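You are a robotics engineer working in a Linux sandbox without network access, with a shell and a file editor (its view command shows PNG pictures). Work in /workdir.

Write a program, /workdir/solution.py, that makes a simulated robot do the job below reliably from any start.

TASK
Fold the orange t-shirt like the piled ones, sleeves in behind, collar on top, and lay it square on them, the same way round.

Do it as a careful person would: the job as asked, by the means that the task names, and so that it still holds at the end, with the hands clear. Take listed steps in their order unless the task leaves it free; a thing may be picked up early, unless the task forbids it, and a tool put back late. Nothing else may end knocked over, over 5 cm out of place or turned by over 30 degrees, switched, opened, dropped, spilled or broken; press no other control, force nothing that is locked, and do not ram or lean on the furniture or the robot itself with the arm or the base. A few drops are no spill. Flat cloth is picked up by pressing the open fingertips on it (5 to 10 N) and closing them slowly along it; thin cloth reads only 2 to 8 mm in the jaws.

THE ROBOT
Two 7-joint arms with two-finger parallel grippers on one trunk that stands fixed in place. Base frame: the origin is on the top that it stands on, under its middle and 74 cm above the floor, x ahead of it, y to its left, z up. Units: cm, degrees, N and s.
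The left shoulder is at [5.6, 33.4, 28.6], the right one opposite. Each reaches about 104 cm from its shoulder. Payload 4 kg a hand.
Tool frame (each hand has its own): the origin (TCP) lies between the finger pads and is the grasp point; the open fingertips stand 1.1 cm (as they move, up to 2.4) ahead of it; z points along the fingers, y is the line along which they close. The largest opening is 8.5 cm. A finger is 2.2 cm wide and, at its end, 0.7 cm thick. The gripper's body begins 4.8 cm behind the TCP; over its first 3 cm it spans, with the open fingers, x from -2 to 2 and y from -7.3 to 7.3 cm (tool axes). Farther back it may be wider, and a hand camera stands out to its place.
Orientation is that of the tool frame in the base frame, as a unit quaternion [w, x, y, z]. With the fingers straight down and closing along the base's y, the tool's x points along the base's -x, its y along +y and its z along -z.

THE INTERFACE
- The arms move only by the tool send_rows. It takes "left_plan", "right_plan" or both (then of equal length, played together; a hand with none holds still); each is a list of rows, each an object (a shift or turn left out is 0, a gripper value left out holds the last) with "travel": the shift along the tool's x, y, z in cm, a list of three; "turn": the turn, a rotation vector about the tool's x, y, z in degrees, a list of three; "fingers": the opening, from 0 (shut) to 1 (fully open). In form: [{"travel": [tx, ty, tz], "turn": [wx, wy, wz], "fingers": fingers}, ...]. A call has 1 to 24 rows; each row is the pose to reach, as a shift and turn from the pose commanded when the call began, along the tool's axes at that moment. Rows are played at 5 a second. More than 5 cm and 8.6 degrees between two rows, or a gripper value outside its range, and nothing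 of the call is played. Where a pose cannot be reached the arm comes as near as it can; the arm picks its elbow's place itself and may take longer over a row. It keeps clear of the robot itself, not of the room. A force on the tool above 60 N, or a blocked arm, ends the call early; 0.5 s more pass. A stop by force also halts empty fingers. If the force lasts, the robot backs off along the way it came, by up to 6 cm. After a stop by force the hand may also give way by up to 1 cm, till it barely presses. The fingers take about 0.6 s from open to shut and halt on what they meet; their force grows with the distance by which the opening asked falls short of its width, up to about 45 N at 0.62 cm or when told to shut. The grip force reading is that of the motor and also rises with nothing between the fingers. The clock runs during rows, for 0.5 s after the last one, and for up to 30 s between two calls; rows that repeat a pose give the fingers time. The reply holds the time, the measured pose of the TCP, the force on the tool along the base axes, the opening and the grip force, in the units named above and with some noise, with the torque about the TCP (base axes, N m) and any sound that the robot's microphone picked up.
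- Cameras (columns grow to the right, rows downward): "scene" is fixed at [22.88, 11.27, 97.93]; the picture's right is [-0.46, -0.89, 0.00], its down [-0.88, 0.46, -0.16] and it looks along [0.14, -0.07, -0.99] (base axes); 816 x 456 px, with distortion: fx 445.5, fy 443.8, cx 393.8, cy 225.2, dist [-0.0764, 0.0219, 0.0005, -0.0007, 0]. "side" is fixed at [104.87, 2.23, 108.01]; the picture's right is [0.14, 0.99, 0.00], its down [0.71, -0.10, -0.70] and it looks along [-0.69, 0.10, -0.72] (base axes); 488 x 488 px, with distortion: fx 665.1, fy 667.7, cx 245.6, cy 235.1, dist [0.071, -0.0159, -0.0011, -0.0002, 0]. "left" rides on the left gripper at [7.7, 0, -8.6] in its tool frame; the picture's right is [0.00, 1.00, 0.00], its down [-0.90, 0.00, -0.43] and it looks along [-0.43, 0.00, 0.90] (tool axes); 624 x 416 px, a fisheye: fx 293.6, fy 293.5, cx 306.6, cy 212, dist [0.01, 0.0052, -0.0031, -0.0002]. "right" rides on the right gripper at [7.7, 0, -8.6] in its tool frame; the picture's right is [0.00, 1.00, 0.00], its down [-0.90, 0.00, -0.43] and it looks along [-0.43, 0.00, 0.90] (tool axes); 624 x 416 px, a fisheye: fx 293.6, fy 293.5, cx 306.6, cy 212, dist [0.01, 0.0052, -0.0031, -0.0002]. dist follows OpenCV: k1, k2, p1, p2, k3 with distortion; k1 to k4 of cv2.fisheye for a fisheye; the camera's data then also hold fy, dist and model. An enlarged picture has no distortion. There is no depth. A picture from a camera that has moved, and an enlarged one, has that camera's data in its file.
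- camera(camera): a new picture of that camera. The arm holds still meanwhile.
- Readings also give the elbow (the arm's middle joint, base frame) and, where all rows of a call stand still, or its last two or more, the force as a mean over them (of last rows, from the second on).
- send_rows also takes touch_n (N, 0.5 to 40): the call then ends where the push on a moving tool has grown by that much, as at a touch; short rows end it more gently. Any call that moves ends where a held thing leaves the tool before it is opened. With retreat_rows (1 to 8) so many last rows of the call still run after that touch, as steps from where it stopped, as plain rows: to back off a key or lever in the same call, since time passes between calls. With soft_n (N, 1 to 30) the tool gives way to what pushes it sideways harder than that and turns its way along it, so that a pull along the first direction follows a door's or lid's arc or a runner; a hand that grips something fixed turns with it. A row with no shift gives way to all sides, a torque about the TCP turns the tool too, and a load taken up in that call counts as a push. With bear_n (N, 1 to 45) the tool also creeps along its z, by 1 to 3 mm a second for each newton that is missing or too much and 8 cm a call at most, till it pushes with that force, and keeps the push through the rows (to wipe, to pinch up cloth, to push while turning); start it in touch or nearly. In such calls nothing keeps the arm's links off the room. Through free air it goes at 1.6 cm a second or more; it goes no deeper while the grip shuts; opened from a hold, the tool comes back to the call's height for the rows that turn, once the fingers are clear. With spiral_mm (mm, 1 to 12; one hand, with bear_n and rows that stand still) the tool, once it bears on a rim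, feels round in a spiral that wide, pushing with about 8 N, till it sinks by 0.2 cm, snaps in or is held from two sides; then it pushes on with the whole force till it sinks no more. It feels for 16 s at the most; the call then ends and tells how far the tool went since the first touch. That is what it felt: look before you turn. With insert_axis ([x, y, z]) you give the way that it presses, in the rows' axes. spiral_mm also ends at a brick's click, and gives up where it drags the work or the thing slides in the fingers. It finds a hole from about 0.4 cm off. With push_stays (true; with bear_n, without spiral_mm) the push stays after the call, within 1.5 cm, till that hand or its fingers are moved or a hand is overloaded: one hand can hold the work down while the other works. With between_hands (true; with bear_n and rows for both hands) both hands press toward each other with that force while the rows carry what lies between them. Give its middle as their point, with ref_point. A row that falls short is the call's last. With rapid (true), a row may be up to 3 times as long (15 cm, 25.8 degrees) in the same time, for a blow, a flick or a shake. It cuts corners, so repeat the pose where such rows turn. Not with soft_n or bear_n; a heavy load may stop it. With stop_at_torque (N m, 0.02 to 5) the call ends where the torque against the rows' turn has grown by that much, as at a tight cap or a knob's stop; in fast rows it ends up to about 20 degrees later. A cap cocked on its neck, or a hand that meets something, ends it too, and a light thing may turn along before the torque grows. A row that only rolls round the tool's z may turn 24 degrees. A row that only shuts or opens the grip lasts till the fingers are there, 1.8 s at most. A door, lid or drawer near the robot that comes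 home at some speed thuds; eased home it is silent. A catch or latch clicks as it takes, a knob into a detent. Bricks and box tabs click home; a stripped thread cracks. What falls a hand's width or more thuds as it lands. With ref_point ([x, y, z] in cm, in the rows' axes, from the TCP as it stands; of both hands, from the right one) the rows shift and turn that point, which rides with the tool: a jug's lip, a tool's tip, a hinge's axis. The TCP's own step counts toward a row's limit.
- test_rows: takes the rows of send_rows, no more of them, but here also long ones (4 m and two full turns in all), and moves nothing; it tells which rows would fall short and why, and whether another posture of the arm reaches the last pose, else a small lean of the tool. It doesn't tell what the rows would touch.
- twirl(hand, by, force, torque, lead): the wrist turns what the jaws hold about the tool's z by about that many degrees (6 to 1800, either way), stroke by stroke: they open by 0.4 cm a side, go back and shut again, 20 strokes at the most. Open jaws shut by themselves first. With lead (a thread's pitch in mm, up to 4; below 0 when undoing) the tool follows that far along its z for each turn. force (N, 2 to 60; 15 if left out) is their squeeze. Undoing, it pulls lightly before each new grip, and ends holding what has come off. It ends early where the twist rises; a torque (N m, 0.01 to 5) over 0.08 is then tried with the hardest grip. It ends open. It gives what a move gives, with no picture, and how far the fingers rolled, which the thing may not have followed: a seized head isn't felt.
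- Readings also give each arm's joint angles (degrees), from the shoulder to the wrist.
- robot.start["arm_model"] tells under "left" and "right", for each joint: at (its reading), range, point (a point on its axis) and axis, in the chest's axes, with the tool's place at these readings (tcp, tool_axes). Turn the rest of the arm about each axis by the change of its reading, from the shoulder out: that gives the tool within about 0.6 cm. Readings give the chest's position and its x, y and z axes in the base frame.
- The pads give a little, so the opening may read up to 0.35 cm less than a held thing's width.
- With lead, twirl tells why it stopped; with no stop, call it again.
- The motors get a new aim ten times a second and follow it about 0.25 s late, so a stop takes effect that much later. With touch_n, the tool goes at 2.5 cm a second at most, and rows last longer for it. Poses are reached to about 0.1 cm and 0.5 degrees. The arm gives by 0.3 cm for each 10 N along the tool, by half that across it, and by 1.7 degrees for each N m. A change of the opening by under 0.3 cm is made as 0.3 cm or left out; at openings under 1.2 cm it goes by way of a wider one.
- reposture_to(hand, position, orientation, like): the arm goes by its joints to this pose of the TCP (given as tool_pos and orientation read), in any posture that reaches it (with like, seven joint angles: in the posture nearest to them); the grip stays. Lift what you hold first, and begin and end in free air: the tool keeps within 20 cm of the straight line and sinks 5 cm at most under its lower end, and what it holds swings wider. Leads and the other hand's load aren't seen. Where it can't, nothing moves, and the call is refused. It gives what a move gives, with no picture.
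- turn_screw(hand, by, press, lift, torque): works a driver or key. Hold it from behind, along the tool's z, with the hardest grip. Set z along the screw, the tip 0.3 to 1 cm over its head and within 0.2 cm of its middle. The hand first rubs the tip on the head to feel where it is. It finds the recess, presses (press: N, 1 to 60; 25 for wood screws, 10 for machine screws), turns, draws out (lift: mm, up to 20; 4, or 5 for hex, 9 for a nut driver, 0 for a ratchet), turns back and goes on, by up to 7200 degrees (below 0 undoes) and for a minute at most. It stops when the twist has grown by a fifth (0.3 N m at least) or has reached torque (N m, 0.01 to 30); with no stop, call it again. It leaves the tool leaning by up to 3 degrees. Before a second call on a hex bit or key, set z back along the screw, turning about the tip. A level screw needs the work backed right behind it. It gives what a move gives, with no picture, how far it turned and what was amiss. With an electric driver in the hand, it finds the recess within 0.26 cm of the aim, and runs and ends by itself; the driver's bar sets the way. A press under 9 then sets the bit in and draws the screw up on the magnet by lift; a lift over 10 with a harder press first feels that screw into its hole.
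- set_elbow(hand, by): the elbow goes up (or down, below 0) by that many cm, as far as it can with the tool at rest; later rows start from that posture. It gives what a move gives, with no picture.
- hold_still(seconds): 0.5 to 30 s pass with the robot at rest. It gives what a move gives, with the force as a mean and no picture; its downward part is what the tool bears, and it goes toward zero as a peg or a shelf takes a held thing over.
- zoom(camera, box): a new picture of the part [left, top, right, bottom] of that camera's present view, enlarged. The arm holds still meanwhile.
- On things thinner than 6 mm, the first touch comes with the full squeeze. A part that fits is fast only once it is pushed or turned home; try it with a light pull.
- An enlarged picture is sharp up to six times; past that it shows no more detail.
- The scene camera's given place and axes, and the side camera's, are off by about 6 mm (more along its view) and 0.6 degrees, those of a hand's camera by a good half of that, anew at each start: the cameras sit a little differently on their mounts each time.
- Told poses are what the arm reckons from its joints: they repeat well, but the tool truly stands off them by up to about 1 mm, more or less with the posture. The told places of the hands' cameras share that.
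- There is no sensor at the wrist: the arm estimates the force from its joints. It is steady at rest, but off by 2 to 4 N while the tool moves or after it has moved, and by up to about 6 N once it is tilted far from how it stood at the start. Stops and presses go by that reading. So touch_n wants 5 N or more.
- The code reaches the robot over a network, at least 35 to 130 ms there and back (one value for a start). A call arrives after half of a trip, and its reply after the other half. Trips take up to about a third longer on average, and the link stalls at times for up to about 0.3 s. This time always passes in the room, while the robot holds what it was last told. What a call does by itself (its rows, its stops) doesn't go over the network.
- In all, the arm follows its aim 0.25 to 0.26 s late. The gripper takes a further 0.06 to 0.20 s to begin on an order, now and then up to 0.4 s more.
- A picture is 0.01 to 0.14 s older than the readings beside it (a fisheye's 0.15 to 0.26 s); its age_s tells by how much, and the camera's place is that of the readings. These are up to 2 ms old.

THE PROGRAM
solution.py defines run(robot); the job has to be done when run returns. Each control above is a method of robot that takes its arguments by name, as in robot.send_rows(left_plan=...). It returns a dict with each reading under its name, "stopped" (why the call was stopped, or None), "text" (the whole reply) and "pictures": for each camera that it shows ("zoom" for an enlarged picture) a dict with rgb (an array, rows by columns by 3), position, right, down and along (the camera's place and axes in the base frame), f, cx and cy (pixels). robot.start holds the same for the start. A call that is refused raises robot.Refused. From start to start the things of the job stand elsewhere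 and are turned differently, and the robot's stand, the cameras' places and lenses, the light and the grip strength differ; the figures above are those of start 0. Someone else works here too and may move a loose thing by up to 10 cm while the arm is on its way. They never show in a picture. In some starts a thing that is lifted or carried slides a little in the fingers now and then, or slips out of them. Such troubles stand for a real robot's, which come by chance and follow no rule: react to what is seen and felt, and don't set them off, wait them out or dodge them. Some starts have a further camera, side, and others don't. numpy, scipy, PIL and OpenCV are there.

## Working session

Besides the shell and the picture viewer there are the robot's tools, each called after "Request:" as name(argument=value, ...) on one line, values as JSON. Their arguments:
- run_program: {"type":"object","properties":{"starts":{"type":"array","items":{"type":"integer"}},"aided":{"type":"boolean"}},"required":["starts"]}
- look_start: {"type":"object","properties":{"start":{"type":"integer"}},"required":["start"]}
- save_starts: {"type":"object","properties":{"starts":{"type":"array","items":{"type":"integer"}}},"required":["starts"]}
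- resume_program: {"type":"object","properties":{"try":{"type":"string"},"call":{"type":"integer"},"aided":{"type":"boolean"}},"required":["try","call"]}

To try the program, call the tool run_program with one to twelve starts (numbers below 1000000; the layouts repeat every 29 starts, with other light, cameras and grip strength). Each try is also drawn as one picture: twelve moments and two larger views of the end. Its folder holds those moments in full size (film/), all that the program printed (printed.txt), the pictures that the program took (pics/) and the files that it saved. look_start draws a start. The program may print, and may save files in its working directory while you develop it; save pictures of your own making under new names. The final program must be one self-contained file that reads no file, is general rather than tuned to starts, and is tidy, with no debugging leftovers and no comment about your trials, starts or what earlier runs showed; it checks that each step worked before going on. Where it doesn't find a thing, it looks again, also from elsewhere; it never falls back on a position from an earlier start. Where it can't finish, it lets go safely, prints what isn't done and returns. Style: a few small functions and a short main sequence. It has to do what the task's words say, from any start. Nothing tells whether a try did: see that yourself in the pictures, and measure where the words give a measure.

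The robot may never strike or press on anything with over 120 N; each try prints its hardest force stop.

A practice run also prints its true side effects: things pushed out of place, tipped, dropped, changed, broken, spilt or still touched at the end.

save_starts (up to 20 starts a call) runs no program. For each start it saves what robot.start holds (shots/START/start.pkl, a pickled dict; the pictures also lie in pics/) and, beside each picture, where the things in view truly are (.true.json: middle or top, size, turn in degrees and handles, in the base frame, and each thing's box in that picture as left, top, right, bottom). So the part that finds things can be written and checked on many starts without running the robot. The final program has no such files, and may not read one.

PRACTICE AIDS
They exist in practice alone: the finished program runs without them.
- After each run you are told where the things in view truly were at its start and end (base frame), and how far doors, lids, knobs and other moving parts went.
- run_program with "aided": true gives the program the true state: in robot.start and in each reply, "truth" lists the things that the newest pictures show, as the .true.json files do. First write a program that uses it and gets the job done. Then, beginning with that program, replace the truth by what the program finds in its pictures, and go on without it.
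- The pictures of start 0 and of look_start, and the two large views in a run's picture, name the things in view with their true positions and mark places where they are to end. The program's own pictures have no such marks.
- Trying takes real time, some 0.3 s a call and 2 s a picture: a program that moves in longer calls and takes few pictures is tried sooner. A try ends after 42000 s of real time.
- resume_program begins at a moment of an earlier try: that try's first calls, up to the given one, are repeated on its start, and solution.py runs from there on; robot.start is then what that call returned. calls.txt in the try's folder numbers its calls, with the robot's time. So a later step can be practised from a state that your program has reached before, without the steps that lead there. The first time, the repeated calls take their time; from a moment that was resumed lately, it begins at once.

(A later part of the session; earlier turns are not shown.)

```bash
cd /workdir; cat src/d_job.py
```

```text
# ---------------------------------------------------------------- places

FOLD, TAPER = 8.6, 0.4  # a side is lifted that far from the middle: a little less at the collar, more at the hem
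STRIP = 9.4  # how far from the middle that fold ends up
COLLAR_END, WAIST, HEM_END = -3.9, -22.8, -39.5  # where along its length the shirt is pinched for folding
HANGING = 4  # the stop of a route at which the cloth hangs ready to be laid
ELBOW_ROOM = 25  # how far a hand keeps from its arm's base on the way there

# Points all over the flat shirt, and over the shirt as it is trailed by one hand and laid down by two.
BODY = np.r_[NECK, -NECK, -2 + 10j, -2 - 10j,
             np.add.outer(np.linspace(SHOULDER.real, HEM.real, 6), np.linspace(-1j, 1j, 4) * HEM.imag).flat]
SLEEVES = np.array([-7 + 18j, -14 + 21j, -7 - 18j, -14 - 21j])
TRAILED = np.add.outer([-8j, 0, 8j], [-12, -22, -32, -41, -48]).ravel()
OPENED = np.r_[trace([22j, -14 + 20j, -29 + 14j, -31, -30 - 15j, -21 - 17j, -22j], 7),
               np.add.outer([-2, -15], [-9j, 0, 9j]).flat]


class Scene:
    """The table and the pile as last seen, and the sites at which the shirt could be folded."""

    def __init__(self, pictures):
        top, self.foreign = find_table(pictures)
        self.edge, self.pile, self.pile_seen_whole, self.folding = depth_in(top), None, False, None
        self.clear = self.clearance()

    def clearance(self):
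        taken = self.foreign | (np.abs(MAP[..., None] - FOOTINGS) < 6).any(2)
        return -depth_in(taken | self.on_pile(MAP))

    def on_pile(self, places, margin=0.5):
        if not self.pile:
            return np.zeros(np.shape(places), bool)
        return (np.abs(xy(self.pile.frame.local(places))) < np.array(self.pile[1:]) / 2 + margin).all(-1)

    def place_pile(self, pile):
        moved = not self.pile or abs(pile.frame.origin - self.pile.frame.origin) > 2
        self.pile = pile
        self.clear = self.clearance()
        if moved:
            self.folding = folding_sites(self)

    def note_pile(self, picture):
        """Take the pile's place from a picture; tell if it shows that, or shows the pile where it was."""
        view = read_view(picture, PILE_TOP - 1.2)
        if area(view.blue) < 200:
            return False
        pile, whole = find_pile(view)
        if whole or not self.pile_seen_whole:
            self.place_pile(pile)
            self.pile_seen_whole = whole
        return whole or self.pile_seen_whole and self.on_pile(MAP[view.blue], 1.2).mean() > 0.95

    def sites(self):
        """All the frames worth trying on the table, in a column."""
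        spots = MAP[::10, ::10][(self.edge[::10, ::10] > 0) & (self.clear[::10, ::10] > 0)]
        spots = spots[(spots.real > 8) & (np.abs(spots) < 70)]
        return Frame(*(grid.reshape(-1, 1) for grid in np.meshgrid(spots, heading(np.arange(0, 360, 10)))))

    def brink(self, places, margin):
        """How badly each row of places lacks that margin to the table's edge."""
        return ((over(margin - lookup(self.edge, places)) / 3) ** 2).sum(-1)

    def crowding(self, places, overhang=1.0):
        """How badly cloth at each row of places would hang over the edge or lie against something."""
        return overhang * self.brink(places, 1) + ((over(2.5 - lookup(self.clear, places)) / 2) ** 2).sum(-1)

    def aloof(self, places):
        """How far each row of places is from the best site for folding."""
        sites, costs = self.folding
        return ((np.abs(places - sites.world(WAIST)[np.argmin(costs)]) / 11) ** 2).sum(-1)

    def straying(self, places, height):
        """How badly a hand at these places would leave the free part of the table."""
        off = over(4 - lookup(self.edge, places))
        if np.ndim(height) or height >= LOW:
            return (np.minimum(off, over(np.abs(places) - 55)) / 2) ** 2
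        clear = lookup(self.clear, places)
        return ((off + over(5 - clear) + 3 * over(3.5 - clear) + over(np.abs(places) - 58) / 2) / 2) ** 2

    def effort(self, left, right, height=0):
        """How awkward it is to have the hands at each row of places."""
        return (pair_cost(left, right) + self.straying(left, height) + self.straying(right, height)).sum(-1)


def promising(sites, costs, apart=9):
    """The sites with their costs, cheapest first, leaving out those much like an earlier one."""
    while np.isfinite(costs).any():
        k = np.argmin(costs)
        site = Frame(sites.origin[k, 0], sites.ahead[k, 0])
        yield costs[k], site
        alike = (np.abs(sites.origin - site.origin) < apart) & (np.abs(sites.ahead - site.ahead) < apart / 22)
        costs = np.where(alike[:, 0], np.inf, costs)


def choose_site(sites, costs, planner, tries=4):
    """The best of a few promising sites once the ways there are planned: the cost, the site and the ways."""
    results = []
    for guess, site in itertools.islice(promising(sites, costs), tries):
        if results and guess + 1.5 > cheapest(results)[0]:
            break
        cost, ways = planner(site)
        results.append((guess + cost, site, ways))
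    return cheapest(results)


def laying_stops(length, drag, spare=3):
    """Distances along a site and heights by which hanging cloth of that length is laid down on it."""
    shares = np.array([0.96, 0.72, 0.48, 0.24])
    along = np.r_[-length - drag - 2, -(length + drag) * shares, -2, 0]
    return along, np.r_[length + spare, length * shares + 0.5, 3.5, 1]


def route(hold, toward, site, stops, turn):
    """Places, angles and heights from a hold, up over the cloth that lies toward that side, to the stops at a site."""
    along, heights = stops
    peeled, shares = hold.origin + toward * heights[0] / 4, np.array([0, 1 / 3, 2 / 3])
    places = np.r_[hold.origin, peeled + shares * (site.world(along[0]) - peeled), site.world(along)]
    angles = bearing(hold.ahead) + turn * np.r_[0, shares, np.ones(len(along))]
    return places, angles, np.r_[0, 0.7 * heights[0], heights[0] + 2.5, heights[0] + 2.5, heights]


def solo_ways(hold, site, stops, twist):
    """The two ways for one hand to carry cloth by a hold, turning it either way round."""
    turn = wrap(bearing(site.ahead / hold.ahead) + twist)
    routes = [route(hold, -hold.ahead, site, stops, turn + more) for more in (0, -360 * np.sign(turn))]
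    return [make_pose(places, heights, angles) for places, angles, heights in routes]


def pair_ways(hold, toward, site, stops, left, widening=1):
    """Ways for two hands that carry cloth by the places left and -left of a hold, without crossing."""
    start, end = (wrap(bearing(frame.ahead * left / 1j)) for frame in (hold, site))
    places, angles, heights = route(hold, toward, site, stops, end - start)
    offsets = left * np.where(np.arange(len(places)) > HANGING, widening, 1) * heading(angles)
    for base, offset in zip(BASE.values(), (offsets, -offsets)):
        from_base = (places + offset - base)[1:HANGING]
        places[1:HANGING] += over(ELBOW_ROOM - np.abs(from_base)) * unit(from_base)
    return {hand: make_pose(places + offset, heights, angles + 90) for hand, offset in zip(HANDS, (offsets, -offsets))}


def carrying_cost(scene, sites, stops, left):
    along, heights = (values[[0, 2, 3, 4]] for values in stops)
    return (0.7 * scene.effort(sites.world(along + left), sites.world(along - left), heights)
            + scene.effort(sites.world(left), sites.world(-left)))


def tucking_cost(scene, sites):
    """How awkward it would be to tuck in the sides of a shirt that lies at these sites."""
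    collars, hems = (sites.world(end + FOLD * np.array([1j, -1j])) for end in (COLLAR_END, HEM_END))
    return np.minimum(scene.effort(collars, hems), scene.effort(hems, collars))


def lying_cost(scene, sites):
    return scene.crowding(sites.world(BODY)) + scene.crowding(sites.world(SLEEVES), 0.2)


def folding_cost(scene, site):
    """How awkward it would be to fold a shirt that lies at a site, and to pile it."""
    piling, _ = plan_piling(scene.pile.frame, Frame(site.world(WAIST), site.ahead), STRIP - WAIST_INSET)
    return piling + tucking_cost(scene, site)


def folding_sites(scene):
    """A column of good sites to fold the shirt at, and their costs."""
    sites, left = scene.sites(), 7j * np.sign(scene.pile.frame.ahead.real)
    guesses = tucking_cost(scene, sites) + lying_cost(scene, sites)
    guesses += scene.effort(sites.world(WAIST + left), sites.world(WAIST - left))
    shortlist = [site for _, site in itertools.islice(promising(sites, guesses, 5), 80)]
    sites = Frame(*np.transpose(shortlist)[..., None])
    return sites, lying_cost(scene, sites) + [folding_cost(scene, site) for site in shortlist]


# ---------------------------------------------------------------- looking

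SURVEY = (43 + 26j, 43 - 26j)


def look_pose(hand, place, height=46):
    outward = unit(place - BASE[hand])
    distance = np.clip(abs(place - BASE[hand]), 20, 60)
    lean = np.clip(distance - 27, 0, 12)
    return make_pose(BASE[hand] + (distance + 7 - lean) * outward, height, bearing(outward), lean * outward)


def look_at(rig, place):
    """A picture of a place from the nearer hand, with the other one out of the way."""
    hand, other = sorted(HANDS, key=lambda hand: abs(place - BASE[hand]))
    rig.travel({hand: look_pose(hand, place), other: rest_pose(other)}, 8.5)
    rig.unwind(33)
    return rig.picture(hand)


def survey(rig):
    """Raise both hands and take stock of the table: the scene, and roughly where the shirt lies."""
    for hand, place in zip(HANDS, SURVEY):
        rig.settle(hand, look_pose(hand, place, 48))
    pictures = [rig.picture(hand) for hand in HANDS]
    views, scene = [read_view(picture) for picture in pictures], Scene(pictures)
    shirt, blue = max((view.shirt for view in views), key=area), max((view.blue for view in views), key=area)
    look_for_pile(rig, scene, MAP[blue].mean() if blue.any() else 30)
    if not scene.pile:
        raise Impasse("the pile is nowhere to be seen")
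    return scene, Frame(21 + (MAP[shirt].mean() if shirt.any() else 30), 1)


def look_for_pile(rig, scene, guess):
    """Look at the pile from one place after another; tell if its place is then certain."""
    return any(scene.note_pile(look_at(rig, place)) for place in (guess, guess + 8j, guess - 8j, *SURVEY))


def look_for_shirt(rig, guess, height=0.4):
    """A view of the whole shirt, looked for at a guess first."""
    for place in (guess, *SURVEY, 25, 20 + 55j, 20 - 55j) * 2:
        for looks_left in (2, 1, 0):
            view = read_view(look_at(rig, place), height)
            if area(view.shirt) < 100:
                break
            middle, cut_off = MAP[view.shirt].mean(), area(morph(view.shirt, cv2.MORPH_DILATE, 1) & ~view.seen)
            if not looks_left or cut_off < 4 or cut_off < 15 and abs(middle - place) < 6:
                return view
            place = middle
    raise Impasse("the shirt is nowhere to be seen")


# ---------------------------------------------------------------- handling

Pinch = namedtuple("Pinch", "gape press")  # the opening and the force with which the fingers are set on the cloth
LIGHT, DEEP = Pinch(3, 6), Pinch(6, 10)  # for the top layer, and for the one below it as well
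RUB = 0.34 * np.array([1, -0.5, 0.5, -0.5, 0.5])


def pinch(rig, scene, ways, shirt, outward=0, kind=LIGHT):
    """Take hold where the low ways begin; after a miss or a thin catch, more firmly and further into the cloth.

    If it is told which way is outward, the finger on the inner side stays put, so the cloth does too.
    """
    grips = {hand: way[0] for hand, way in ways.items() if way[0, 2] < LOW}
    axes = {hand: heading(grip[3] + 90) for hand, grip in grips.items()}
    shifts = {hand: make_pose(axis * (outward / axis).real * LIGHT.gape / 2, 0, 0) for hand, axis in axes.items()}
    for extra, least_catch in ((0, 0.18), (1.5, 0.18), (3, 0.12)):
        landings = {hand: landing(scene, shirt, grip, extra) + shifts[hand]
                    for hand, grip in grips.items() if hand not in rig.holding}
        firmness = Pinch(*np.minimum(np.add(kind, extra), DEEP).tolist())
        if extra:
            rig.move({hand: raised(rig.pose(hand), np.array([0, 3])) for hand in landings}, firmness.gape)
        else:
            hover_over(rig, shirt, ways, landings, firmness.gape)
        press_and_close(rig, landings, shifts, firmness)
        rig.holding.update(hand for hand in landings if rig.holds(hand, least_catch))
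        if len(rig.holding) == len(grips):
            return
    rig.holding.update(grips)
    raise Setback("the fingers caught no cloth")


def landing(scene, shirt, grip, further_in):
    """The pose in which the open fingertips are about to touch the cloth at a grip."""
    shift = further_in * unit(MAP[shirt].mean() - place_of(grip))
    floor = PILE_TOP * scene.on_pile(place_of(grip) + shift, 1)
    return grip + make_pose(shift, floor + 1.1 * np.sin(np.radians(np.hypot(*grip[4:]))), 0)


def hover_over(rig, shirt, ways, landings, gape):
    """Bring the hands over their landings, and see that the shirt still lies there."""
    rig.travel({hand: raised(landings[hand], HOVER) if hand in landings else ways[hand][0] for hand in ways}, gape)
    rig.unwind()
    for hand, pose in landings.items():
        view = read_view(rig.picture(hand), pose[2] + 0.4)
        near = view.seen & (np.abs(MAP - place_of(pose)) < 7)
        if area(near & (view.shirt != shirt)) > 0.25 * area(near):
            raise Setback("the shirt has been moved")


def press_and_close(rig, landings, shifts, kind):
    """Set the open fingertips on the cloth and close them slowly along it, rubbing a little."""
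    rig.move({hand: [raised(pose, 2)] for hand, pose in landings.items()})
    for hand, pose in landings.items():
        rig.move({hand: [raised(pose, -pose[2] - 1)]}, touch_n=kind.press)
    shares = np.array([0.2, 0.4, 0.6, 0.85, 0.85])[:, None]
    ways = {hand: rig.pose(hand) - shares * shifts[hand] + make_pose(RUB * heading(pose[3]), 0, 0)
            for hand, pose in landings.items()}
    rig.move(ways, np.r_[np.linspace(kind.gape, 1.3, 4)[1:], 0, 0])


def check_held(rig):
    if not all(map(rig.holds, rig.holding)):
        raise Setback("the shirt has slipped from the fingers")


def carry(rig, ways, first=1, last=None, step=4.4):
    """Lead the hands through that part of their ways with the cloth held; if held up, settle the arms and go on."""
    for _ in range(2):
        rest = {hand: way[first:last] for hand, way in ways.items()}
        arrived = rig.move(rest, step=step)
        check_held(rig)
        if arrived:
            return
        rig.unwind(15)
        first += np.argmin(sum(np.linalg.norm((rest[hand] - rig.pose(hand))[:, :3], axis=1) for hand in rest))
    raise Setback("a hand was held up")


def hang(rig, ways):
    carry(rig, ways, 1, HANGING + 1)
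    rig.unwind(60)


def let_go(rig, onward=0, opening=2.5):
    """Open the hands, stroke the pinched edge flat along that way, and lift them."""
< truncated lines 311-408 >
...     for hand, part in zip(HANDS, (share, share - 1))}
        cost, moved = plan_ways(moved)
        results.append((cost + abs(share - 0.5) + scene.effort(*(place_of(moved[hand][-1:]) for hand in HANDS)), moved))
    return cheapest(results)[1]


def opening_cost(scene, sites, stops, nearward, leftward):
    """How awkward it is to lay the opened shirt at these sites, with its near end and the left hand to those sides."""
    shoulders = [sites.world(-8 + 22 * nearward), sites.world(-23 + 8 * nearward)]
    cloth = sites.world(OPENED.real + nearward * OPENED.imag)
    return (carrying_cost(scene, sites, stops, 23 * leftward) + scene.crowding(cloth) + scene.aloof(sites.world(-13))
            + scene.effort(*shoulders[::1 if nearward == leftward else -1]) + 1.5 * nearward.imag)


def plan_opening(scene, near, far):
    """The best site and ways for laying the shirt down by the holds at its two ends."""
    span, sites, stops, results = near.origin - far.origin, scene.sites(), laying_stops(32, 3), []
    for nearward, leftward in itertools.product((1j, -1j), repeat=2):
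        hold, left = Frame(far.origin + span / 2, unit(span) / nearward), leftward * abs(span) / 2

        def planner(site):
            ways = pair_ways(hold, 0, site, stops, left, 46 / abs(span))
            for hand, corner in zip(HANDS, (near, far) if nearward == leftward else (far, near)):
                ways[hand][0, 3] += np.clip(bearing((corner.ahead / span) ** 2) / 2, -45, 45)
            return plan_ways(ways, (0, -20, 20))

        if pair_cost(hold.world(left), hold.world(-left)) < pair_cost(hold.world(-left), hold.world(left)) + 3:
            turning = np.abs(sites.ahead - hold.ahead)[:, 0] ** 2 / 2
            results.append(choose_site(sites, opening_cost(scene, sites, stops, nearward, leftward) + turning, planner))
    return cheapest(results)[1:]


def open_out(rig, scene, trail):
    """Take both ends of the trailed shirt, hang it taut and lay it down; give its likely frame and the places held."""
    shirt = look_for_shirt(rig, trail.world(-20)).shirt
    near = outermost(scene, shirt, lambda ring: trail.local(ring).real - np.abs(trail.local(ring).imag) / 4)
    far = outermost(scene, shirt, lambda ring: np.abs(ring - near.origin))
    near, far = Frame(near.world(-NEAR_INSET), near.ahead), Frame(far.world(-FAR_INSET), far.ahead)
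    site, ways = plan_opening(scene, near, far)
    pinch(rig, scene, ways, shirt)
    rig.squeeze()
    hang(rig, ways)
    laying = stretch(rig, scene, ways)
    carry(rig, laying)
    let_go(rig, 2 * site.ahead)
    order = sorted(HANDS, key=lambda hand: abs(place_of(ways[hand][0]) - near.origin))
    return Frame(site.world(8), site.ahead), [place_of(laying[hand][-1]) for hand in order]


def edge_hold(scene, shirt, frame, grip):
    """A hold for two hands just inside the cloth's edge ahead of a frame, and the local place of its left end."""
    local = frame.local(MAP[morph(shirt, cv2.MORPH_OPEN, 1)])
    holds = frame.world(local - grip.inset)
    hindrance = (over(3 - np.abs(lookup(scene.clear, frame.world(local - 1)))) ** 2
                 + over(4.2 - lookup(scene.edge, holds)) ** 2 + 4 * over(1.2 - lookup(depth_in(shirt), holds)) ** 2)
    score = local.real - 1.5 * hindrance
    left, right = (holds[np.argmax(score - 1.3 * np.abs(side * local.imag - grip.across))] for side in (1, -1))
    return Frame((left + right) / 2, unit(left - right) / 1j), 1j * abs(left - right) / 2


def spread(rig, scene, shirt, frame, grip, turn_over=False):
    """Lift the shirt by one end and lay it where it can be folded; give its likely frame, or None if out of reach."""
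    from_middle = grip.along - HEM.real / 2
    end, (flats, folding), results = np.sign(from_middle), scene.folding, []
    hold, across = edge_hold(scene, shirt, Frame(frame.origin, end * frame.ahead), grip)
    outward, hold = hold.ahead, Frame(hold.origin, -hold.ahead if turn_over else hold.ahead)
    sites = Frame(flats.world(grip.along), end * flats.ahead)
    stops = laying_stops(abs(from_middle) - HEM.real / 2, 3, 5)
    for left in (across, -across):
        def planner(site):
            return plan_ways(pair_ways(hold, -outward, site, stops, left), (0, -25, 25, -55, 55))

        carrying = carrying_cost(scene, sites, stops, left) + pair_cost(hold.world(left), hold.world(-left))
        results.append(choose_site(sites, folding + 0.3 * carrying, planner, 6))
    _, site, ways = cheapest(results)
    if not is_safe(ways):
        return None
    pinch(rig, scene, ways, shirt, outward)
    hang(rig, ways)
    carry(rig, ways, HANGING + 1)
    let_go(rig, 4 * site.ahead)
    return Frame(site.world(-end * grip.along), end * site.ahead)


def sleeves_aside(scene, shirt, frame):
    """Tell that no sleeve lies on the body: each one shows beside it, or hangs over the table's edge."""
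    local = frame.local(MAP[shirt])
    return all(area((side * local.imag > HEM.imag + 1) & (local.real > WAIST)) > 9
               or lookup(scene.edge, frame.world(-12 + 18j * side)) < 1 for side in (1, -1))


def ready_to_fold(scene, view, frame, lifts):
    """Tell if the flat shirt lies face up and at a good enough site; less will do after several lifts."""
    return (area(view.printed) > 10 and (lifts > 2 or sleeves_aside(scene, view.shirt, frame))
            and folding_cost(scene, frame) < scene.folding[1].min() + 10 + 10 * lifts)


def ends_in_shape(scene, shirt, guess):
    """The grips at those ends of the shirt that can be made out, each with the frame which that end gives."""
    skirt_misfit, skirt = likeliest_match(shirt, SKIRT, guess, scene.edge < 0.5)
    upper_misfit, upper = match(shirt, YOKE, guess)
    if upper_misfit > 0.35 or abs(upper.origin - guess.origin) > 6:
        upper_misfit, upper = cheapest([match(shirt, edges) for edges in (UPPER_EDGE, mirrored(UPPER_EDGE))])
    return [(BY_HEM, skirt)] * int(skirt_misfit < 0.74) + [(BY_SHOULDERS, upper)] * int(upper_misfit < 0.73)


def free_edge(shirt, held):
    """The frame of a shirt whose hem would run from the corner that hung lowest to the nearer place held."""
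    ring = outline(shirt)
    lowest = ring[np.argmax(np.abs(((ring - held[0]) / (held[1] - held[0])).imag))]
    corner = ring[np.argmax(np.abs(ring - lowest) - 0.7 * np.abs(ring - min(held, key=lambda at: abs(at - lowest))))]
    ahead = 1j * unit(lowest - corner) * np.sign(((MAP[shirt].mean() - lowest) / (lowest - corner)).imag)
    return Frame((lowest + corner) / 2 - HEM.real * ahead, ahead)


def spread_by_any(rig, scene, view, ends):
    """Spread the shirt by the first end in reach, turning it over if it lies face down; give the grip and its frame."""
    for grip, frame in ends:
        face_down = area(view.printed) < 1.5 and frame.local(MAP[view.shirt]).real.max() > -6
        laid = spread(rig, scene, view.shirt, frame, grip, face_down)
        if laid:
            return grip, laid
    return None, None


def lay_flat(rig, scene, guess):
    """Get the shirt to lie flat, face up, at a good site; give its frame, at the neck."""
    held, rounds, lifts, grip = [], 0, 0, None
    while rig.time() < TIME_LIMIT:
        view = look_for_shirt(rig, guess.world(-21))
        ends = sorted(ends_in_shape(scene, view.shirt, guess), key=lambda end: end[0] == grip)
        misfit, whole = match(view.shirt, SKIRT + YOKE)
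        flat = misfit < 1 and BY_HEM in dict(ends)
        if flat and ready_to_fold(scene, view, whole, lifts):
            return whole
        if flat:
            ends = [(BY_HEM, whole), (BY_SHOULDERS, whole)]
        elif lifts > 3 or area(view.shirt) < 600:
            ends = []
        elif held and not lifts:
            ends.append((BY_HEM, free_edge(view.shirt, held)))
        (grip, guess), lifts = spread_by_any(rig, scene, view, ends), lifts + 1
        if not grip:
            trail = draw_out(rig, scene, view.shirt, next_corner(scene, view.shirt, held, rounds), TWISTS[rounds % 3])
            (guess, held), rounds, lifts = open_out(rig, scene, trail), rounds + 1, 0
    raise Impasse("the shirt would not lie flat")


# ---------------------------------------------------------------- folding

WAIST_INSET = 3.2  # how far inside its sides the strip is held
SLACK, ROLL = 0.4, 12  # while it hangs the hands close in and roll inward, which keeps the tucked sides in
LAST_STOP = -8.7  # where along the pile the waist is set down
ROUNDING = 1.1  # by how much a folded shirt is larger than its top looks


def shape(left, right):
    """The edges that show of a shirt that is that wide to either side of its middle."""
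    hem = HEM.real + 1j * np.array([left, left, -right, -right]) + [17, 0, 0, 17]
    return [[-1.3 - 8j, *NECKLINE, -1.3 + 8j], hem]


def centred(shirt, frame):
    """The frame swung about the middle of the hem till it runs through that of the collar."""
    unlikeness, neck = find_collar(shirt, frame)
    return Frame(neck, unit(neck - frame.world(HEM.real))) if unlikeness < 1 else frame


def tuck(rig, scene, shirt, frame, side, drag):
    """Lift one fold line till the side beyond it hangs free, and lay the line back with that side underneath."""
    outward, local = 1j * side * frame.ahead, frame.local(MAP[shirt])
    line = local.real[np.abs(local.imag - side * (FOLD - 1)) < 1]
    ends = min(np.percentile(line, 99.5) - 2.7, COLLAR_END + 1), line.min() + 2
    inward, heights = np.array([0, 4.2, 14, 7, -drag]), [0, 10.4, 16, 8, 1.2]
    ways = [make_pose(frame.world(end + 1j * side * fold) - inward * outward, heights, bearing(frame.ahead))
            for end, fold in zip(ends, (FOLD - TAPER, FOLD + TAPER))]
    _, ways = cheapest([plan_ways(dict(zip(order, ways)), (0, -12, 12)) for order in (HANDS, HANDS[::-1])])
    pinch(rig, scene, ways, shirt)
    carry(rig, ways, 1, 3)
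    carry(rig, ways, 3, step=3)
    let_go(rig, outward)


def plan_piling(pile, hold, across):
    """The cost and the ways of bringing a strip onto the pile, held that far to either side of its waist."""
    length, shares = -WAIST - 1, np.array([1, 1, 0.5, 0])
    stops = LAST_STOP + length * shares, PILE_TOP + length * shares + [3, 0, 1.2, 2.4]
    ways = pair_ways(hold, 0, pile, stops, 1j * across * np.sign(pile.ahead.real))
    inward = np.r_[0, np.ones(len(shares) + 2), 0] * unit(place_of(ways["right"] - ways["left"]))
    closing_in = make_pose(SLACK * inward, 0, 0, ROLL * inward)
    return plan_ways({"left": ways["left"] + closing_in, "right": ways["right"] - closing_in}, (0,), range(-40, 41, 10))


def pile_up(rig, scene, shirt, strip):
    """Lift the strip by its waist, so that it hangs doubled, and lay it on the pile with the collar half on top."""
    if not look_for_pile(rig, scene, scene.pile.frame.origin):
        raise Setback("the pile is not in full view")
    waist, local = strip.length / 2 + WAIST, strip.frame.local(MAP[shirt])
    low, high = np.percentile(local.imag[np.abs(local.real - waist) < 2], [1, 99])
    hold = Frame(strip.frame.world(waist + 0.5j * (low + high)), strip.frame.ahead)
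    _, ways = plan_piling(scene.pile.frame, hold, (high - low) / 2 - WAIST_INSET)
    pinch(rig, scene, ways, shirt, kind=DEEP)
    hang(rig, ways)
    carry(rig, ways, HANGING + 1, step=2.5)
    let_go(rig, 0, 3.5)


def fold_and_pile(rig, scene, frame):
    """Tuck both sides under, sleeves and all, till nothing stands out; then double the strip onto the pile."""
    widths = {1: HEM.imag, -1: HEM.imag}
    for _ in range(6):
        shirt = look_for_shirt(rig, frame.world(-20), 0.6).shirt
        misfit, frame = match(shirt, shape(*widths.values()), frame)
        if misfit > 1.4:
            break
        frame = centred(shirt, frame)
        across = frame.local(MAP[shirt]).imag
        standing_out = [side for side in widths if (side * across).max() > STRIP + 1.6]
        with recovering(rig, scene):
            if not standing_out:
                return pile_up(rig, scene, shirt, box_round(shirt, frame.ahead))
            side = max(standing_out, key=widths.get)
            tuck(rig, scene, shirt, frame, side, drag=1 if widths[-side] > STRIP else 0)
            widths[side] = STRIP
    raise Setback("the shirt is out of shape")


def flaws_of(view, pile):
    """What may be amiss with the piled shirt, each as a share of what would still pass."""
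    ring, beside = pile.frame.local(outline(view.shirt)), morph(view.shirt, cv2.MORPH_DILATE, 6)
    overhangs = np.array([xy(ring).max(0), -xy(ring).min(0)]) - (np.array(pile[1:]) + ROUNDING) / 2
    flanks = [side * ring.imag[(side * ring.imag > 5) & (np.abs(ring.real) < 9)] for side in (1, -1)]
    unlikeness, neck = find_collar(view.shirt, Frame(pile.frame.world(pile.length / 2), pile.frame.ahead))
    middle = (ring.imag.min() + ring.imag.max()) / 2
    return {"its edges are off those of the pile": np.abs(overhangs).max() / 2.5,
            "its size is not that of the others": np.abs(overhangs.sum(0)).max() / 2.5,
            "something sticks out": max(flank.max() - np.median(flank) if len(flank) else 9 for flank in flanks) / 1.5,
            "it is not square": (1 - area(view.shirt) / np.ptp(xy(ring), axis=0).prod()) / 0.2,
            "its front and collar do not show on top": unlikeness if area(view.printed) > 20 else 9,
            "its collar is off the middle": abs(pile.frame.local(neck).imag - middle) / 2.5,
            "the pile shows beside it": area(view.blue & beside) / 70}


def inspect(rig, scene):
    """A view of the piled shirt, its worst flaw and how grave that is."""
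    view = look_for_shirt(rig, scene.pile.frame.origin, PILE_TOP + 1)
    return view, *max(flaws_of(view, scene.pile).items(), key=lambda flaw: flaw[1])


# ---------------------------------------------------------------- the job

FUSSY_TILL, LAST_REFOLD, TIME_LIMIT = 350, 900, 1400  # s; while there is time, only a clear pass will do


def do_job(rig):
    """Go through the steps, anew after a setback, till the shirt lies neatly on the pile."""
    scene = guess = None
    for _ in range(20):
        with recovering(rig, scene):
            if not scene:
                scene, guess = survey(rig)
                continue
            fold_and_pile(rig, scene, lay_flat(rig, scene, guess))
            view, flaw, gravity = inspect(rig, scene)
            if gravity < np.interp(rig.time(), [FUSSY_TILL, LAST_REFOLD], [0.8, 1]):
                return
            if rig.time() > LAST_REFOLD:
                raise Impasse("the shirt lies on the pile, but " + flaw)
            print("Folding again:", flaw)
            folded = box_round(view.shirt, scene.pile.frame.ahead).frame
            guess = spread(rig, scene, view.shirt, folded, BY_NECK) or Frame(folded.world(21), folded.ahead)
    raise Impasse("the shirt is not folded on the pile")


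def run(robot):
    try:
        do_job(Rig(robot))
        print("The shirt lies folded on the pile.")
    except Impasse as reason:
        print("Not done:", reason)
```

```bash
cd /workdir; sed -n 305,412p src/d_job.py; cat tmp/g5.py; cat tmp/v.py
```

```text
    carry(rig, ways, 1, HANGING + 1)
    rig.unwind(60)


def let_go(rig, onward=0, opening=2.5):
    """Open the hands, stroke the pinched edge flat along that way, and lift them."""
    poses = {hand: rig.pose(hand) for hand in rig.holding}
    rig.holding.clear()
    stroke = make_pose(np.array([0, 0.5, 1, 1]) * onward, [0, 0.2, 0.8, HOVER], 0)
    rig.glide({hand: pose + stroke for hand, pose in poses.items()}, opening)


def put_down(rig, scene):
    """Lower cloth that still hangs in the air, by one hand, on the freest part of the table."""
    carriers = [hand for hand in HANDS if hand in rig.holding and rig.holds(hand) and rig.pose(hand)[2] > 18]
    for hand in carriers[:1]:
        costs = (over(15 - np.minimum(scene.edge - 3, scene.clear)) + reach_cost(hand, MAP)
                 + scene.aloof(MAP[..., None]))
        free = MAP.flat[np.argmin(costs)]
        _, ways = plan_ways({hand: make_pose(free, [50, 30, LOW], bearing(free - BASE[hand]))})
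        rig.glide({each: make_pose(place_of(rig.pose(each)), [45], rig.pose(each)[3]) for each in rig.holding})
        rig.holding = {hand}
        rig.travel({each: way[0] for each, way in ways.items()}, 2.5)
        carry(rig, ways)


@contextlib.contextmanager
def recovering(rig, scene):
    """Try something; after a setback, say so and get the hands free."""
    try:
        yield
    except (Setback, rig.robot.Refused) as setback:
        print("Setback:", setback)
        with contextlib.suppress(Setback, rig.robot.Refused):
            put_down(rig, scene)
        if rig.holding:
            let_go(rig)


# ---------------------------------------------------------------- spreading

NEAR_INSET, FAR_INSET = 2, 5  # how far inside its ends the trailed shirt is held
TWISTS = (50, -40, 140)  # how far the hanging shirt is turned before it is trailed, round by round
Grip = namedtuple("Grip", "along across inset")  # where two hands hold the flat shirt, and how far inside its edge
BY_HEM, BY_SHOULDERS, BY_NECK = Grip(-39.2, 13.3, 3), Grip(-6.7, 12.5, 3), Grip(-2.7, 5.8, 2.5)


def outermost(scene, shirt, score):
    """The frame at the point of the outline with the best score, among those that fingers can be set on."""
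    ring = outline(shirt)
    hindrance = 4 * over(2.5 - lookup(scene.edge, ring)) + 2 * over(1.5 - lookup(scene.clear, ring))
    return corner_at(shirt, ring[np.argmax(score(ring) - hindrance)])


def broad_corner(scene, shirt):
    middle, rounded = MAP[shirt].mean(), depth_in(morph(shirt, cv2.MORPH_OPEN, 3))
    return outermost(scene, shirt, lambda ring: np.abs(ring - middle) + 0.8 * lookup(rounded, ring))


def next_corner(scene, shirt, held, rounds):
    """A corner to try: after a round that failed, the far end of that round or else one that was not held."""
    if not held:
        return broad_corner(scene, shirt)
    if rounds % 3:
        return outermost(scene, shirt, lambda ring: np.abs(ring - held[0]) - np.abs(ring - held[1]) / 2)
    middle = MAP[shirt].mean()
    return outermost(scene, shirt, lambda ring: np.abs(ring - middle) - over(12 - np.abs(ring - np.c_[held])).sum(0))


def draw_out(rig, scene, shirt, corner, twist):
    """Lift the shirt by a corner and trail it along the table; give the frame of that corner."""
    hold, sites, stops = Frame(corner.world(-NEAR_INSET), corner.ahead), scene.sites(), laying_stops(42, 6)
    ends = [sites.origin, sites.world(-39)]
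    costs = scene.effort(*ends[::-1 if scene.pile.frame.ahead.real < 0 else 1]) + scene.crowding(sites.world(TRAILED))
    costs += 3 * scene.brink(sites.world(np.array([-24, -36, -48])), 14) + scene.aloof(sites.world(-22))
    stop_places, results = sites.world(stops[0][::2]), []
    for hand in HANDS:
        def planner(site):
            return cheapest([plan_ways({hand: way}, (0, -15, 15)) for way in solo_ways(hold, site, stops, twist)])

        carrying = reach_cost(hand, stop_places) + scene.straying(stop_places, stops[1][::2])
        results.append(choose_site(sites, costs + carrying.sum(1) + reach_cost(hand, hold.origin), planner))
    _, site, ways = cheapest(results)
    pinch(rig, scene, ways, shirt)
    hang(rig, ways)
    carry(rig, ways, HANGING + 1)
    let_go(rig)
    return site


def stretch(rig, scene, ways):
    """Draw the hands apart till the hanging cloth is taut, and fit the rest of their ways to that width."""
    def apart():
        return abs(place_of(rig.pose("left") - rig.pose("right")))

    planned = place_of(ways["left"][-1] - ways["right"][-1])
    outward = make_pose(unit(planned) * (52 - apart()) / 2, 0, 0)
    rig.move({"left": [rig.pose("left") + outward], "right": [rig.pose("right") - outward]}, touch_n=5)
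    rig.call("hold_still", seconds=0.5)
    check_held(rig)
    change, results = unit(planned) * (apart() - 1) - planned, []
    for share in (0.5, 0.25, 0.75, 0, 1):
        moved = {hand: make_pose(place_of(ways[hand]) + part * change, *ways[hand].T[2:4])[HANGING:]
                 for hand, part in zip(HANDS, (share, share - 1))}
        cost, moved = plan_ways(moved)
        results.append((cost + abs(share - 0.5) + scene.effort(*(place_of(moved[hand][-1:]) for hand in HANDS)), moved))
    return cheapest(results)[1]

"""piling pictures from the fixed cameras"""
import sys; sys.path.insert(0,'/workdir/dev')
from fin import *
ims=[];labs=[]
for run in sys.argv[1:]:
    o,a=pile_of(run); F=sorted(glob.glob(f'/workdir/runs/{run}/pics/*.png'))
    for cam_,ks in (('side',(3,2,1)),('scene',(3,1))):
        G=[f for f in F if cam_ in f and not os.path.basename(f).startswith('000')]
        for k in ks:
            if len(G)<k: ims.append(np.zeros((374,374,3),np.uint8)); labs.append(''); continue
            hang=cam_=='side' and k==3; ims.append(crop(load(G[-k]),[o.real+10*a.real*hang,o.imag+10*a.imag*hang,16 if hang else 6],24 if hang else 18)); labs.append(run[-3:]+' '+os.path.basename(G[-k])[:9])
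cv2.imwrite('/workdir/tmp/a.png',sheet(ims,5,None,labs))
import sys; sys.path.insert(0,'/workdir/dev'); from variants import write
write({},int(sys.argv[1]),''.join(a+'\n' for a in sys.argv[2:]))
```

```bash
cd /workdir; python3 tmp/g5.py 022_start508 022_start499 022_start493 022_start511; ls; ls runs 2>/dev/null | tail -30
```

```text
dev
pics
runs
shots
solution.py
src
start0
tmp
018_start15
018_start16
018_start21
018_start28
018_start7
019_start408
019_start414
019_start417
019_start420
019_start421
019_start428
020_start414
021_start437
021_start439
021_start440
021_start445
021_start455
021_start462
022_start493
022_start494
022_start496
022_start499
022_start500
022_start502
022_start505
022_start508
022_start509
022_start511
022_start514
022_start518
```

View /workdir/tmp/a.png

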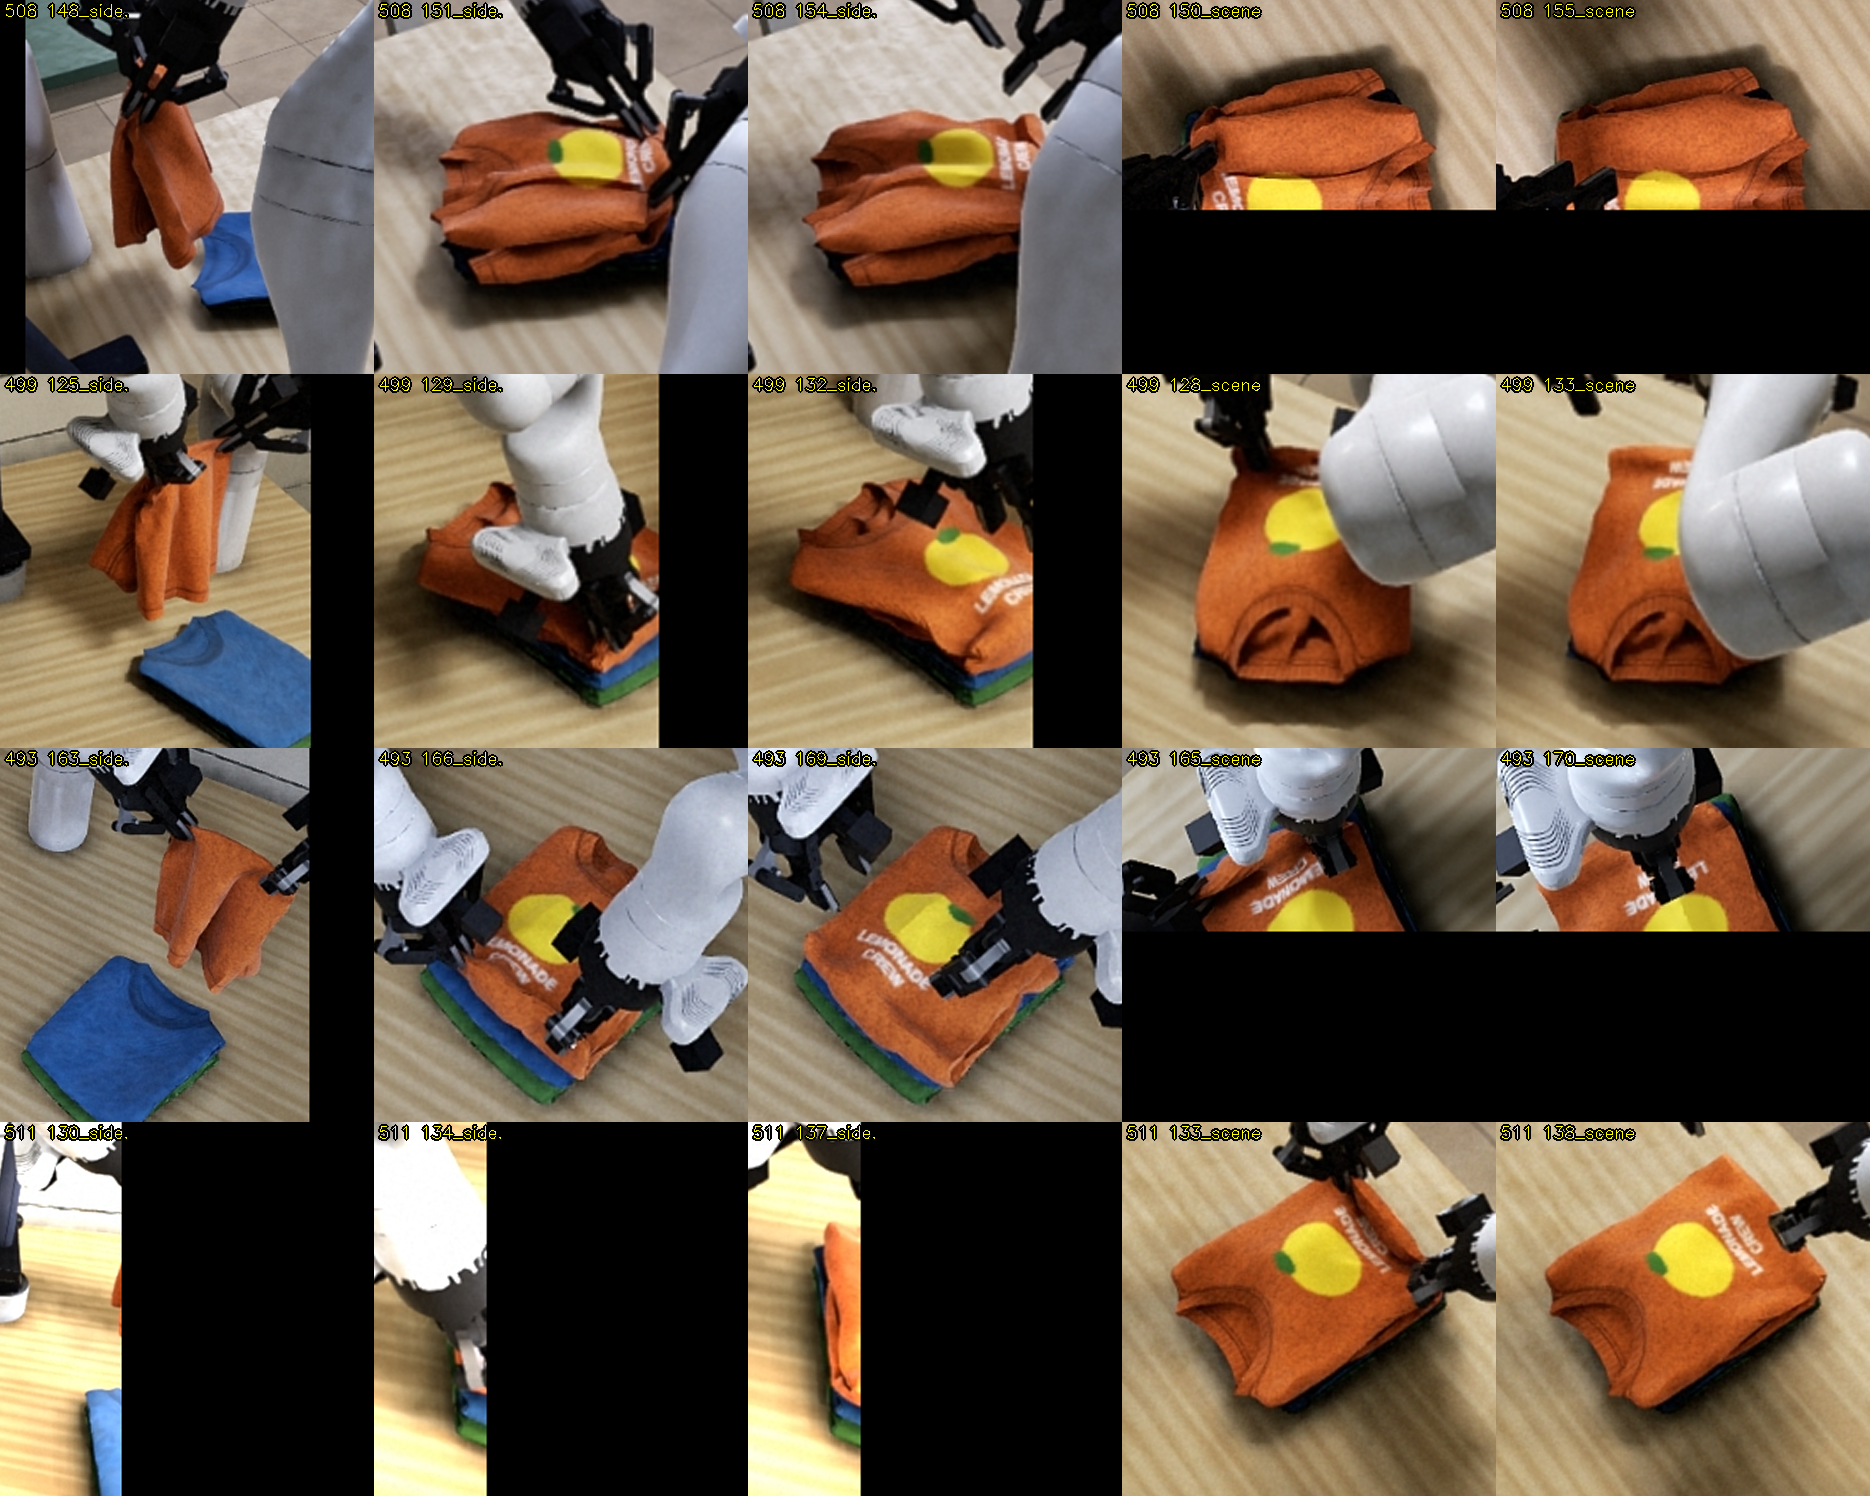

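```bash
cd /workdir; ls runs/022_start508; python3 dev/brief.py 022_start508 | tail -60; cat tmp/p1.py; cat tmp/p3.py
```

```text
calls.txt
film
film.png
log.txt
pics
printed.txt
solution.py
== 022_start508

11 t33 [1.74 1.72 1.51 1.28 1.21 1.96] draw_out r(22,-3,2)3.03 
13 t37 [] draw_out r(22,-3,0)0.33 ->r(30,-50) 
27 t62 [] open_out l(25,-11,2)2.96 r(29,-49,2)3.0 
30 t67 [] open_out l(25,-12,1)0.33 r(29,-49,0)0.41 taut44 ->l(14,-9) r(7,-52) 
46 t98 [0.49 0.49 0.45 1.25 1.26 1.32] spread l(40,-25,2)3.03 r(35,-52,2)2.96 
49 t103 [] spread l(39,-25,1)0.33 r(34,-51,0)0.22 ->l(51,-36) r(27,-49) 
64 t135 [0.41 0.41 0.35 0.90 1.16 0.47 RFF] spread l(48,-30,2)3.0 r(26,-46,2)3.0 
67 t140 [] spread l(47,-30,1)0.41 r(25,-45,1)0.48 ->l(51,-36) r(27,-49) 
83 t172 [0.53 0.53 0.32 0.84 0.86 0.82 RTT 0.76 0.11] tuck l(18,-13,2)2.96 r(30,-45,2)3.03 
86 t177 [] tuck l(18,-14,0)0.44 r(30,-45,1)0.33 ->l(16,-14) r(28,-46) 
100 t200 [0.71 0.10] tuck l(31,-7,2)3.03 r(45,-40,2)3.0 
103 t205 [] tuck l(32,-8,0)0.41 r(45,-40,0)0.3 ->l(32,-7) r(46,-40) <box (29.6,-27.0) 113.0 42.0 x 18.8> 
118 t230 [0.45 0.10] pile_up l(35,-27,3)6.03 r(26,-31,2)5.99 
121 t235 [] pile_up l(35,-27,1)0.44 r(26,-31,1)1.52 ->l(40,12) r(35,3) <flaws {edges: 0.51, size: 0.67, sticks: 0.52, is: 0.67, front: 0.36, collar: 0.23, pile: 0.0}> <The shirt lies folded on the pile.>
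"""Piling plans of the best few folding sites on every layout, with posture between the stops."""
import sys,inspect; sys.path.insert(0,'/workdir/dev'); sys.path.insert(0,'/workdir/tmp')
from n1 import *
from multiprocessing import Pool
def fine(w,n=6): t=np.linspace(0,len(w)-1,n*(len(w)-1)+1); return np.array([np.interp(t,np.arange(len(w)),c) for c in w.T]).T
def job(i):
    sc=scene(i); T,c=sc.folding; out='%d %s pile %s %.0f:'%(i,STAND[i],np.round(sc.pile.frame.origin),S.bearing(sc.pile.frame.ahead))
    for j in np.argsort(c)[:3]:
        f=S.Frame(T.origin[j,0],T.ahead[j,0]); p,w=S.plan_piling(sc.pile.frame,S.Frame(f.world(S.WAIST),f.ahead),S.STRIP-S.WAIST_INSET); out+=' | %.0f p%.0f'%(c[j],p)
        B={}
        for h in w:
            e,b=S.posture(h,fine(w[h])); B[h]=b; wr=S.place_of(b[:,6])-S.BASE[h]; out+=' %s%.0f/%.0f r%.0f b%.0f'%(h[0],e[::6].max(),e.max(),np.abs(wr).min(),np.abs(S.bearing(wr)).max())
        out+=' g%.0f'%S.gaps(B['left'],B['right']).diagonal().min()
    return out
if __name__=='__main__':
    with Pool(2) as p:
        for o in p.imap(job,[int(a) for a in sys.argv[1:]] or range(29)): print(o,flush=True)
"""Piling with the real IK: joints and elbow along the planned way."""
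import sys,inspect; sys.path.insert(0,'/workdir/dev'); sys.path.insert(0,'/workdir/tmp')
from n1 import *
from ik import Arm
def fine(w,n=8): t=np.linspace(0,len(w)-1,n*(len(w)-1)+1); return np.array([np.interp(t,np.arange(len(w)),c) for c in w.T]).T
def settle(arm,h,pose):
    R=S.turned(pose)[0].as_matrix(); p=pose[:3]-R[:,2]*2.4; q=np.radians([-np.sign(S.BASE[h].imag)*S.bearing(S.place_of(pose)-S.BASE[h]),15,0,90,0,75,0])
    q=min((q+np.eye(7)[6]*a for a in np.arange(-2.8,2.9,.4)),key=lambda q:np.linalg.norm(arm.fk(q)[1]-R))
    for _ in range(40): q=arm.step(q,p,R,bias=lambda q,a:-.3*np.eye(7)[2]*q[2])
    return q
def job(i):
    sc=scene(i); T,c=sc.folding; out='%d %s pile %s %.0f:'%(i,STAND[i],np.round(sc.pile.frame.origin),S.bearing(sc.pile.frame.ahead)); st=pickle.load(open(f'/workdir/shots/{i}/start.pkl','rb'))
    for j in np.argsort(c)[:N]:
        f=S.Frame(T.origin[j,0],T.ahead[j,0]); p,w=S.plan_piling(sc.pile.frame,S.Frame(f.world(S.WAIST),f.ahead),S.STRIP-S.WAIST_INSET); out+='\n site %s %.0f cost %.0f p%.0f'%(f.origin,S.bearing(f.ahead),c[j],p)
        for h in S.HANDS[:NH]:
            arm=Arm(st['arm_model'][h]); q=settle(arm,h,w[h][0])
            for k,pose in enumerate(fine(w[h])):
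                R=S.turned(pose)[0].as_matrix(); q=arm.step(q,pose[:3]-R[:,2]*2.4,R,n=3)
                if k==32 and (abs(np.degrees(q[2]))>60): q=settle(arm,h,pose)
                if k%8==0: J=arm.fk(q)[3]; out+='\n   %s %s q%s elbow %s wrist %s'%(h[0],pose.round().astype(int),np.degrees(q).round().astype(int),J[3].round().astype(int),J[5].round().astype(int))
    return out
N,NH=1,1
if __name__=='__main__':
    with Pool(2) as p:
        for o in p.imap(job,[int(a) for a in sys.argv[1:]] or range(29)): print(o,flush=True)
```

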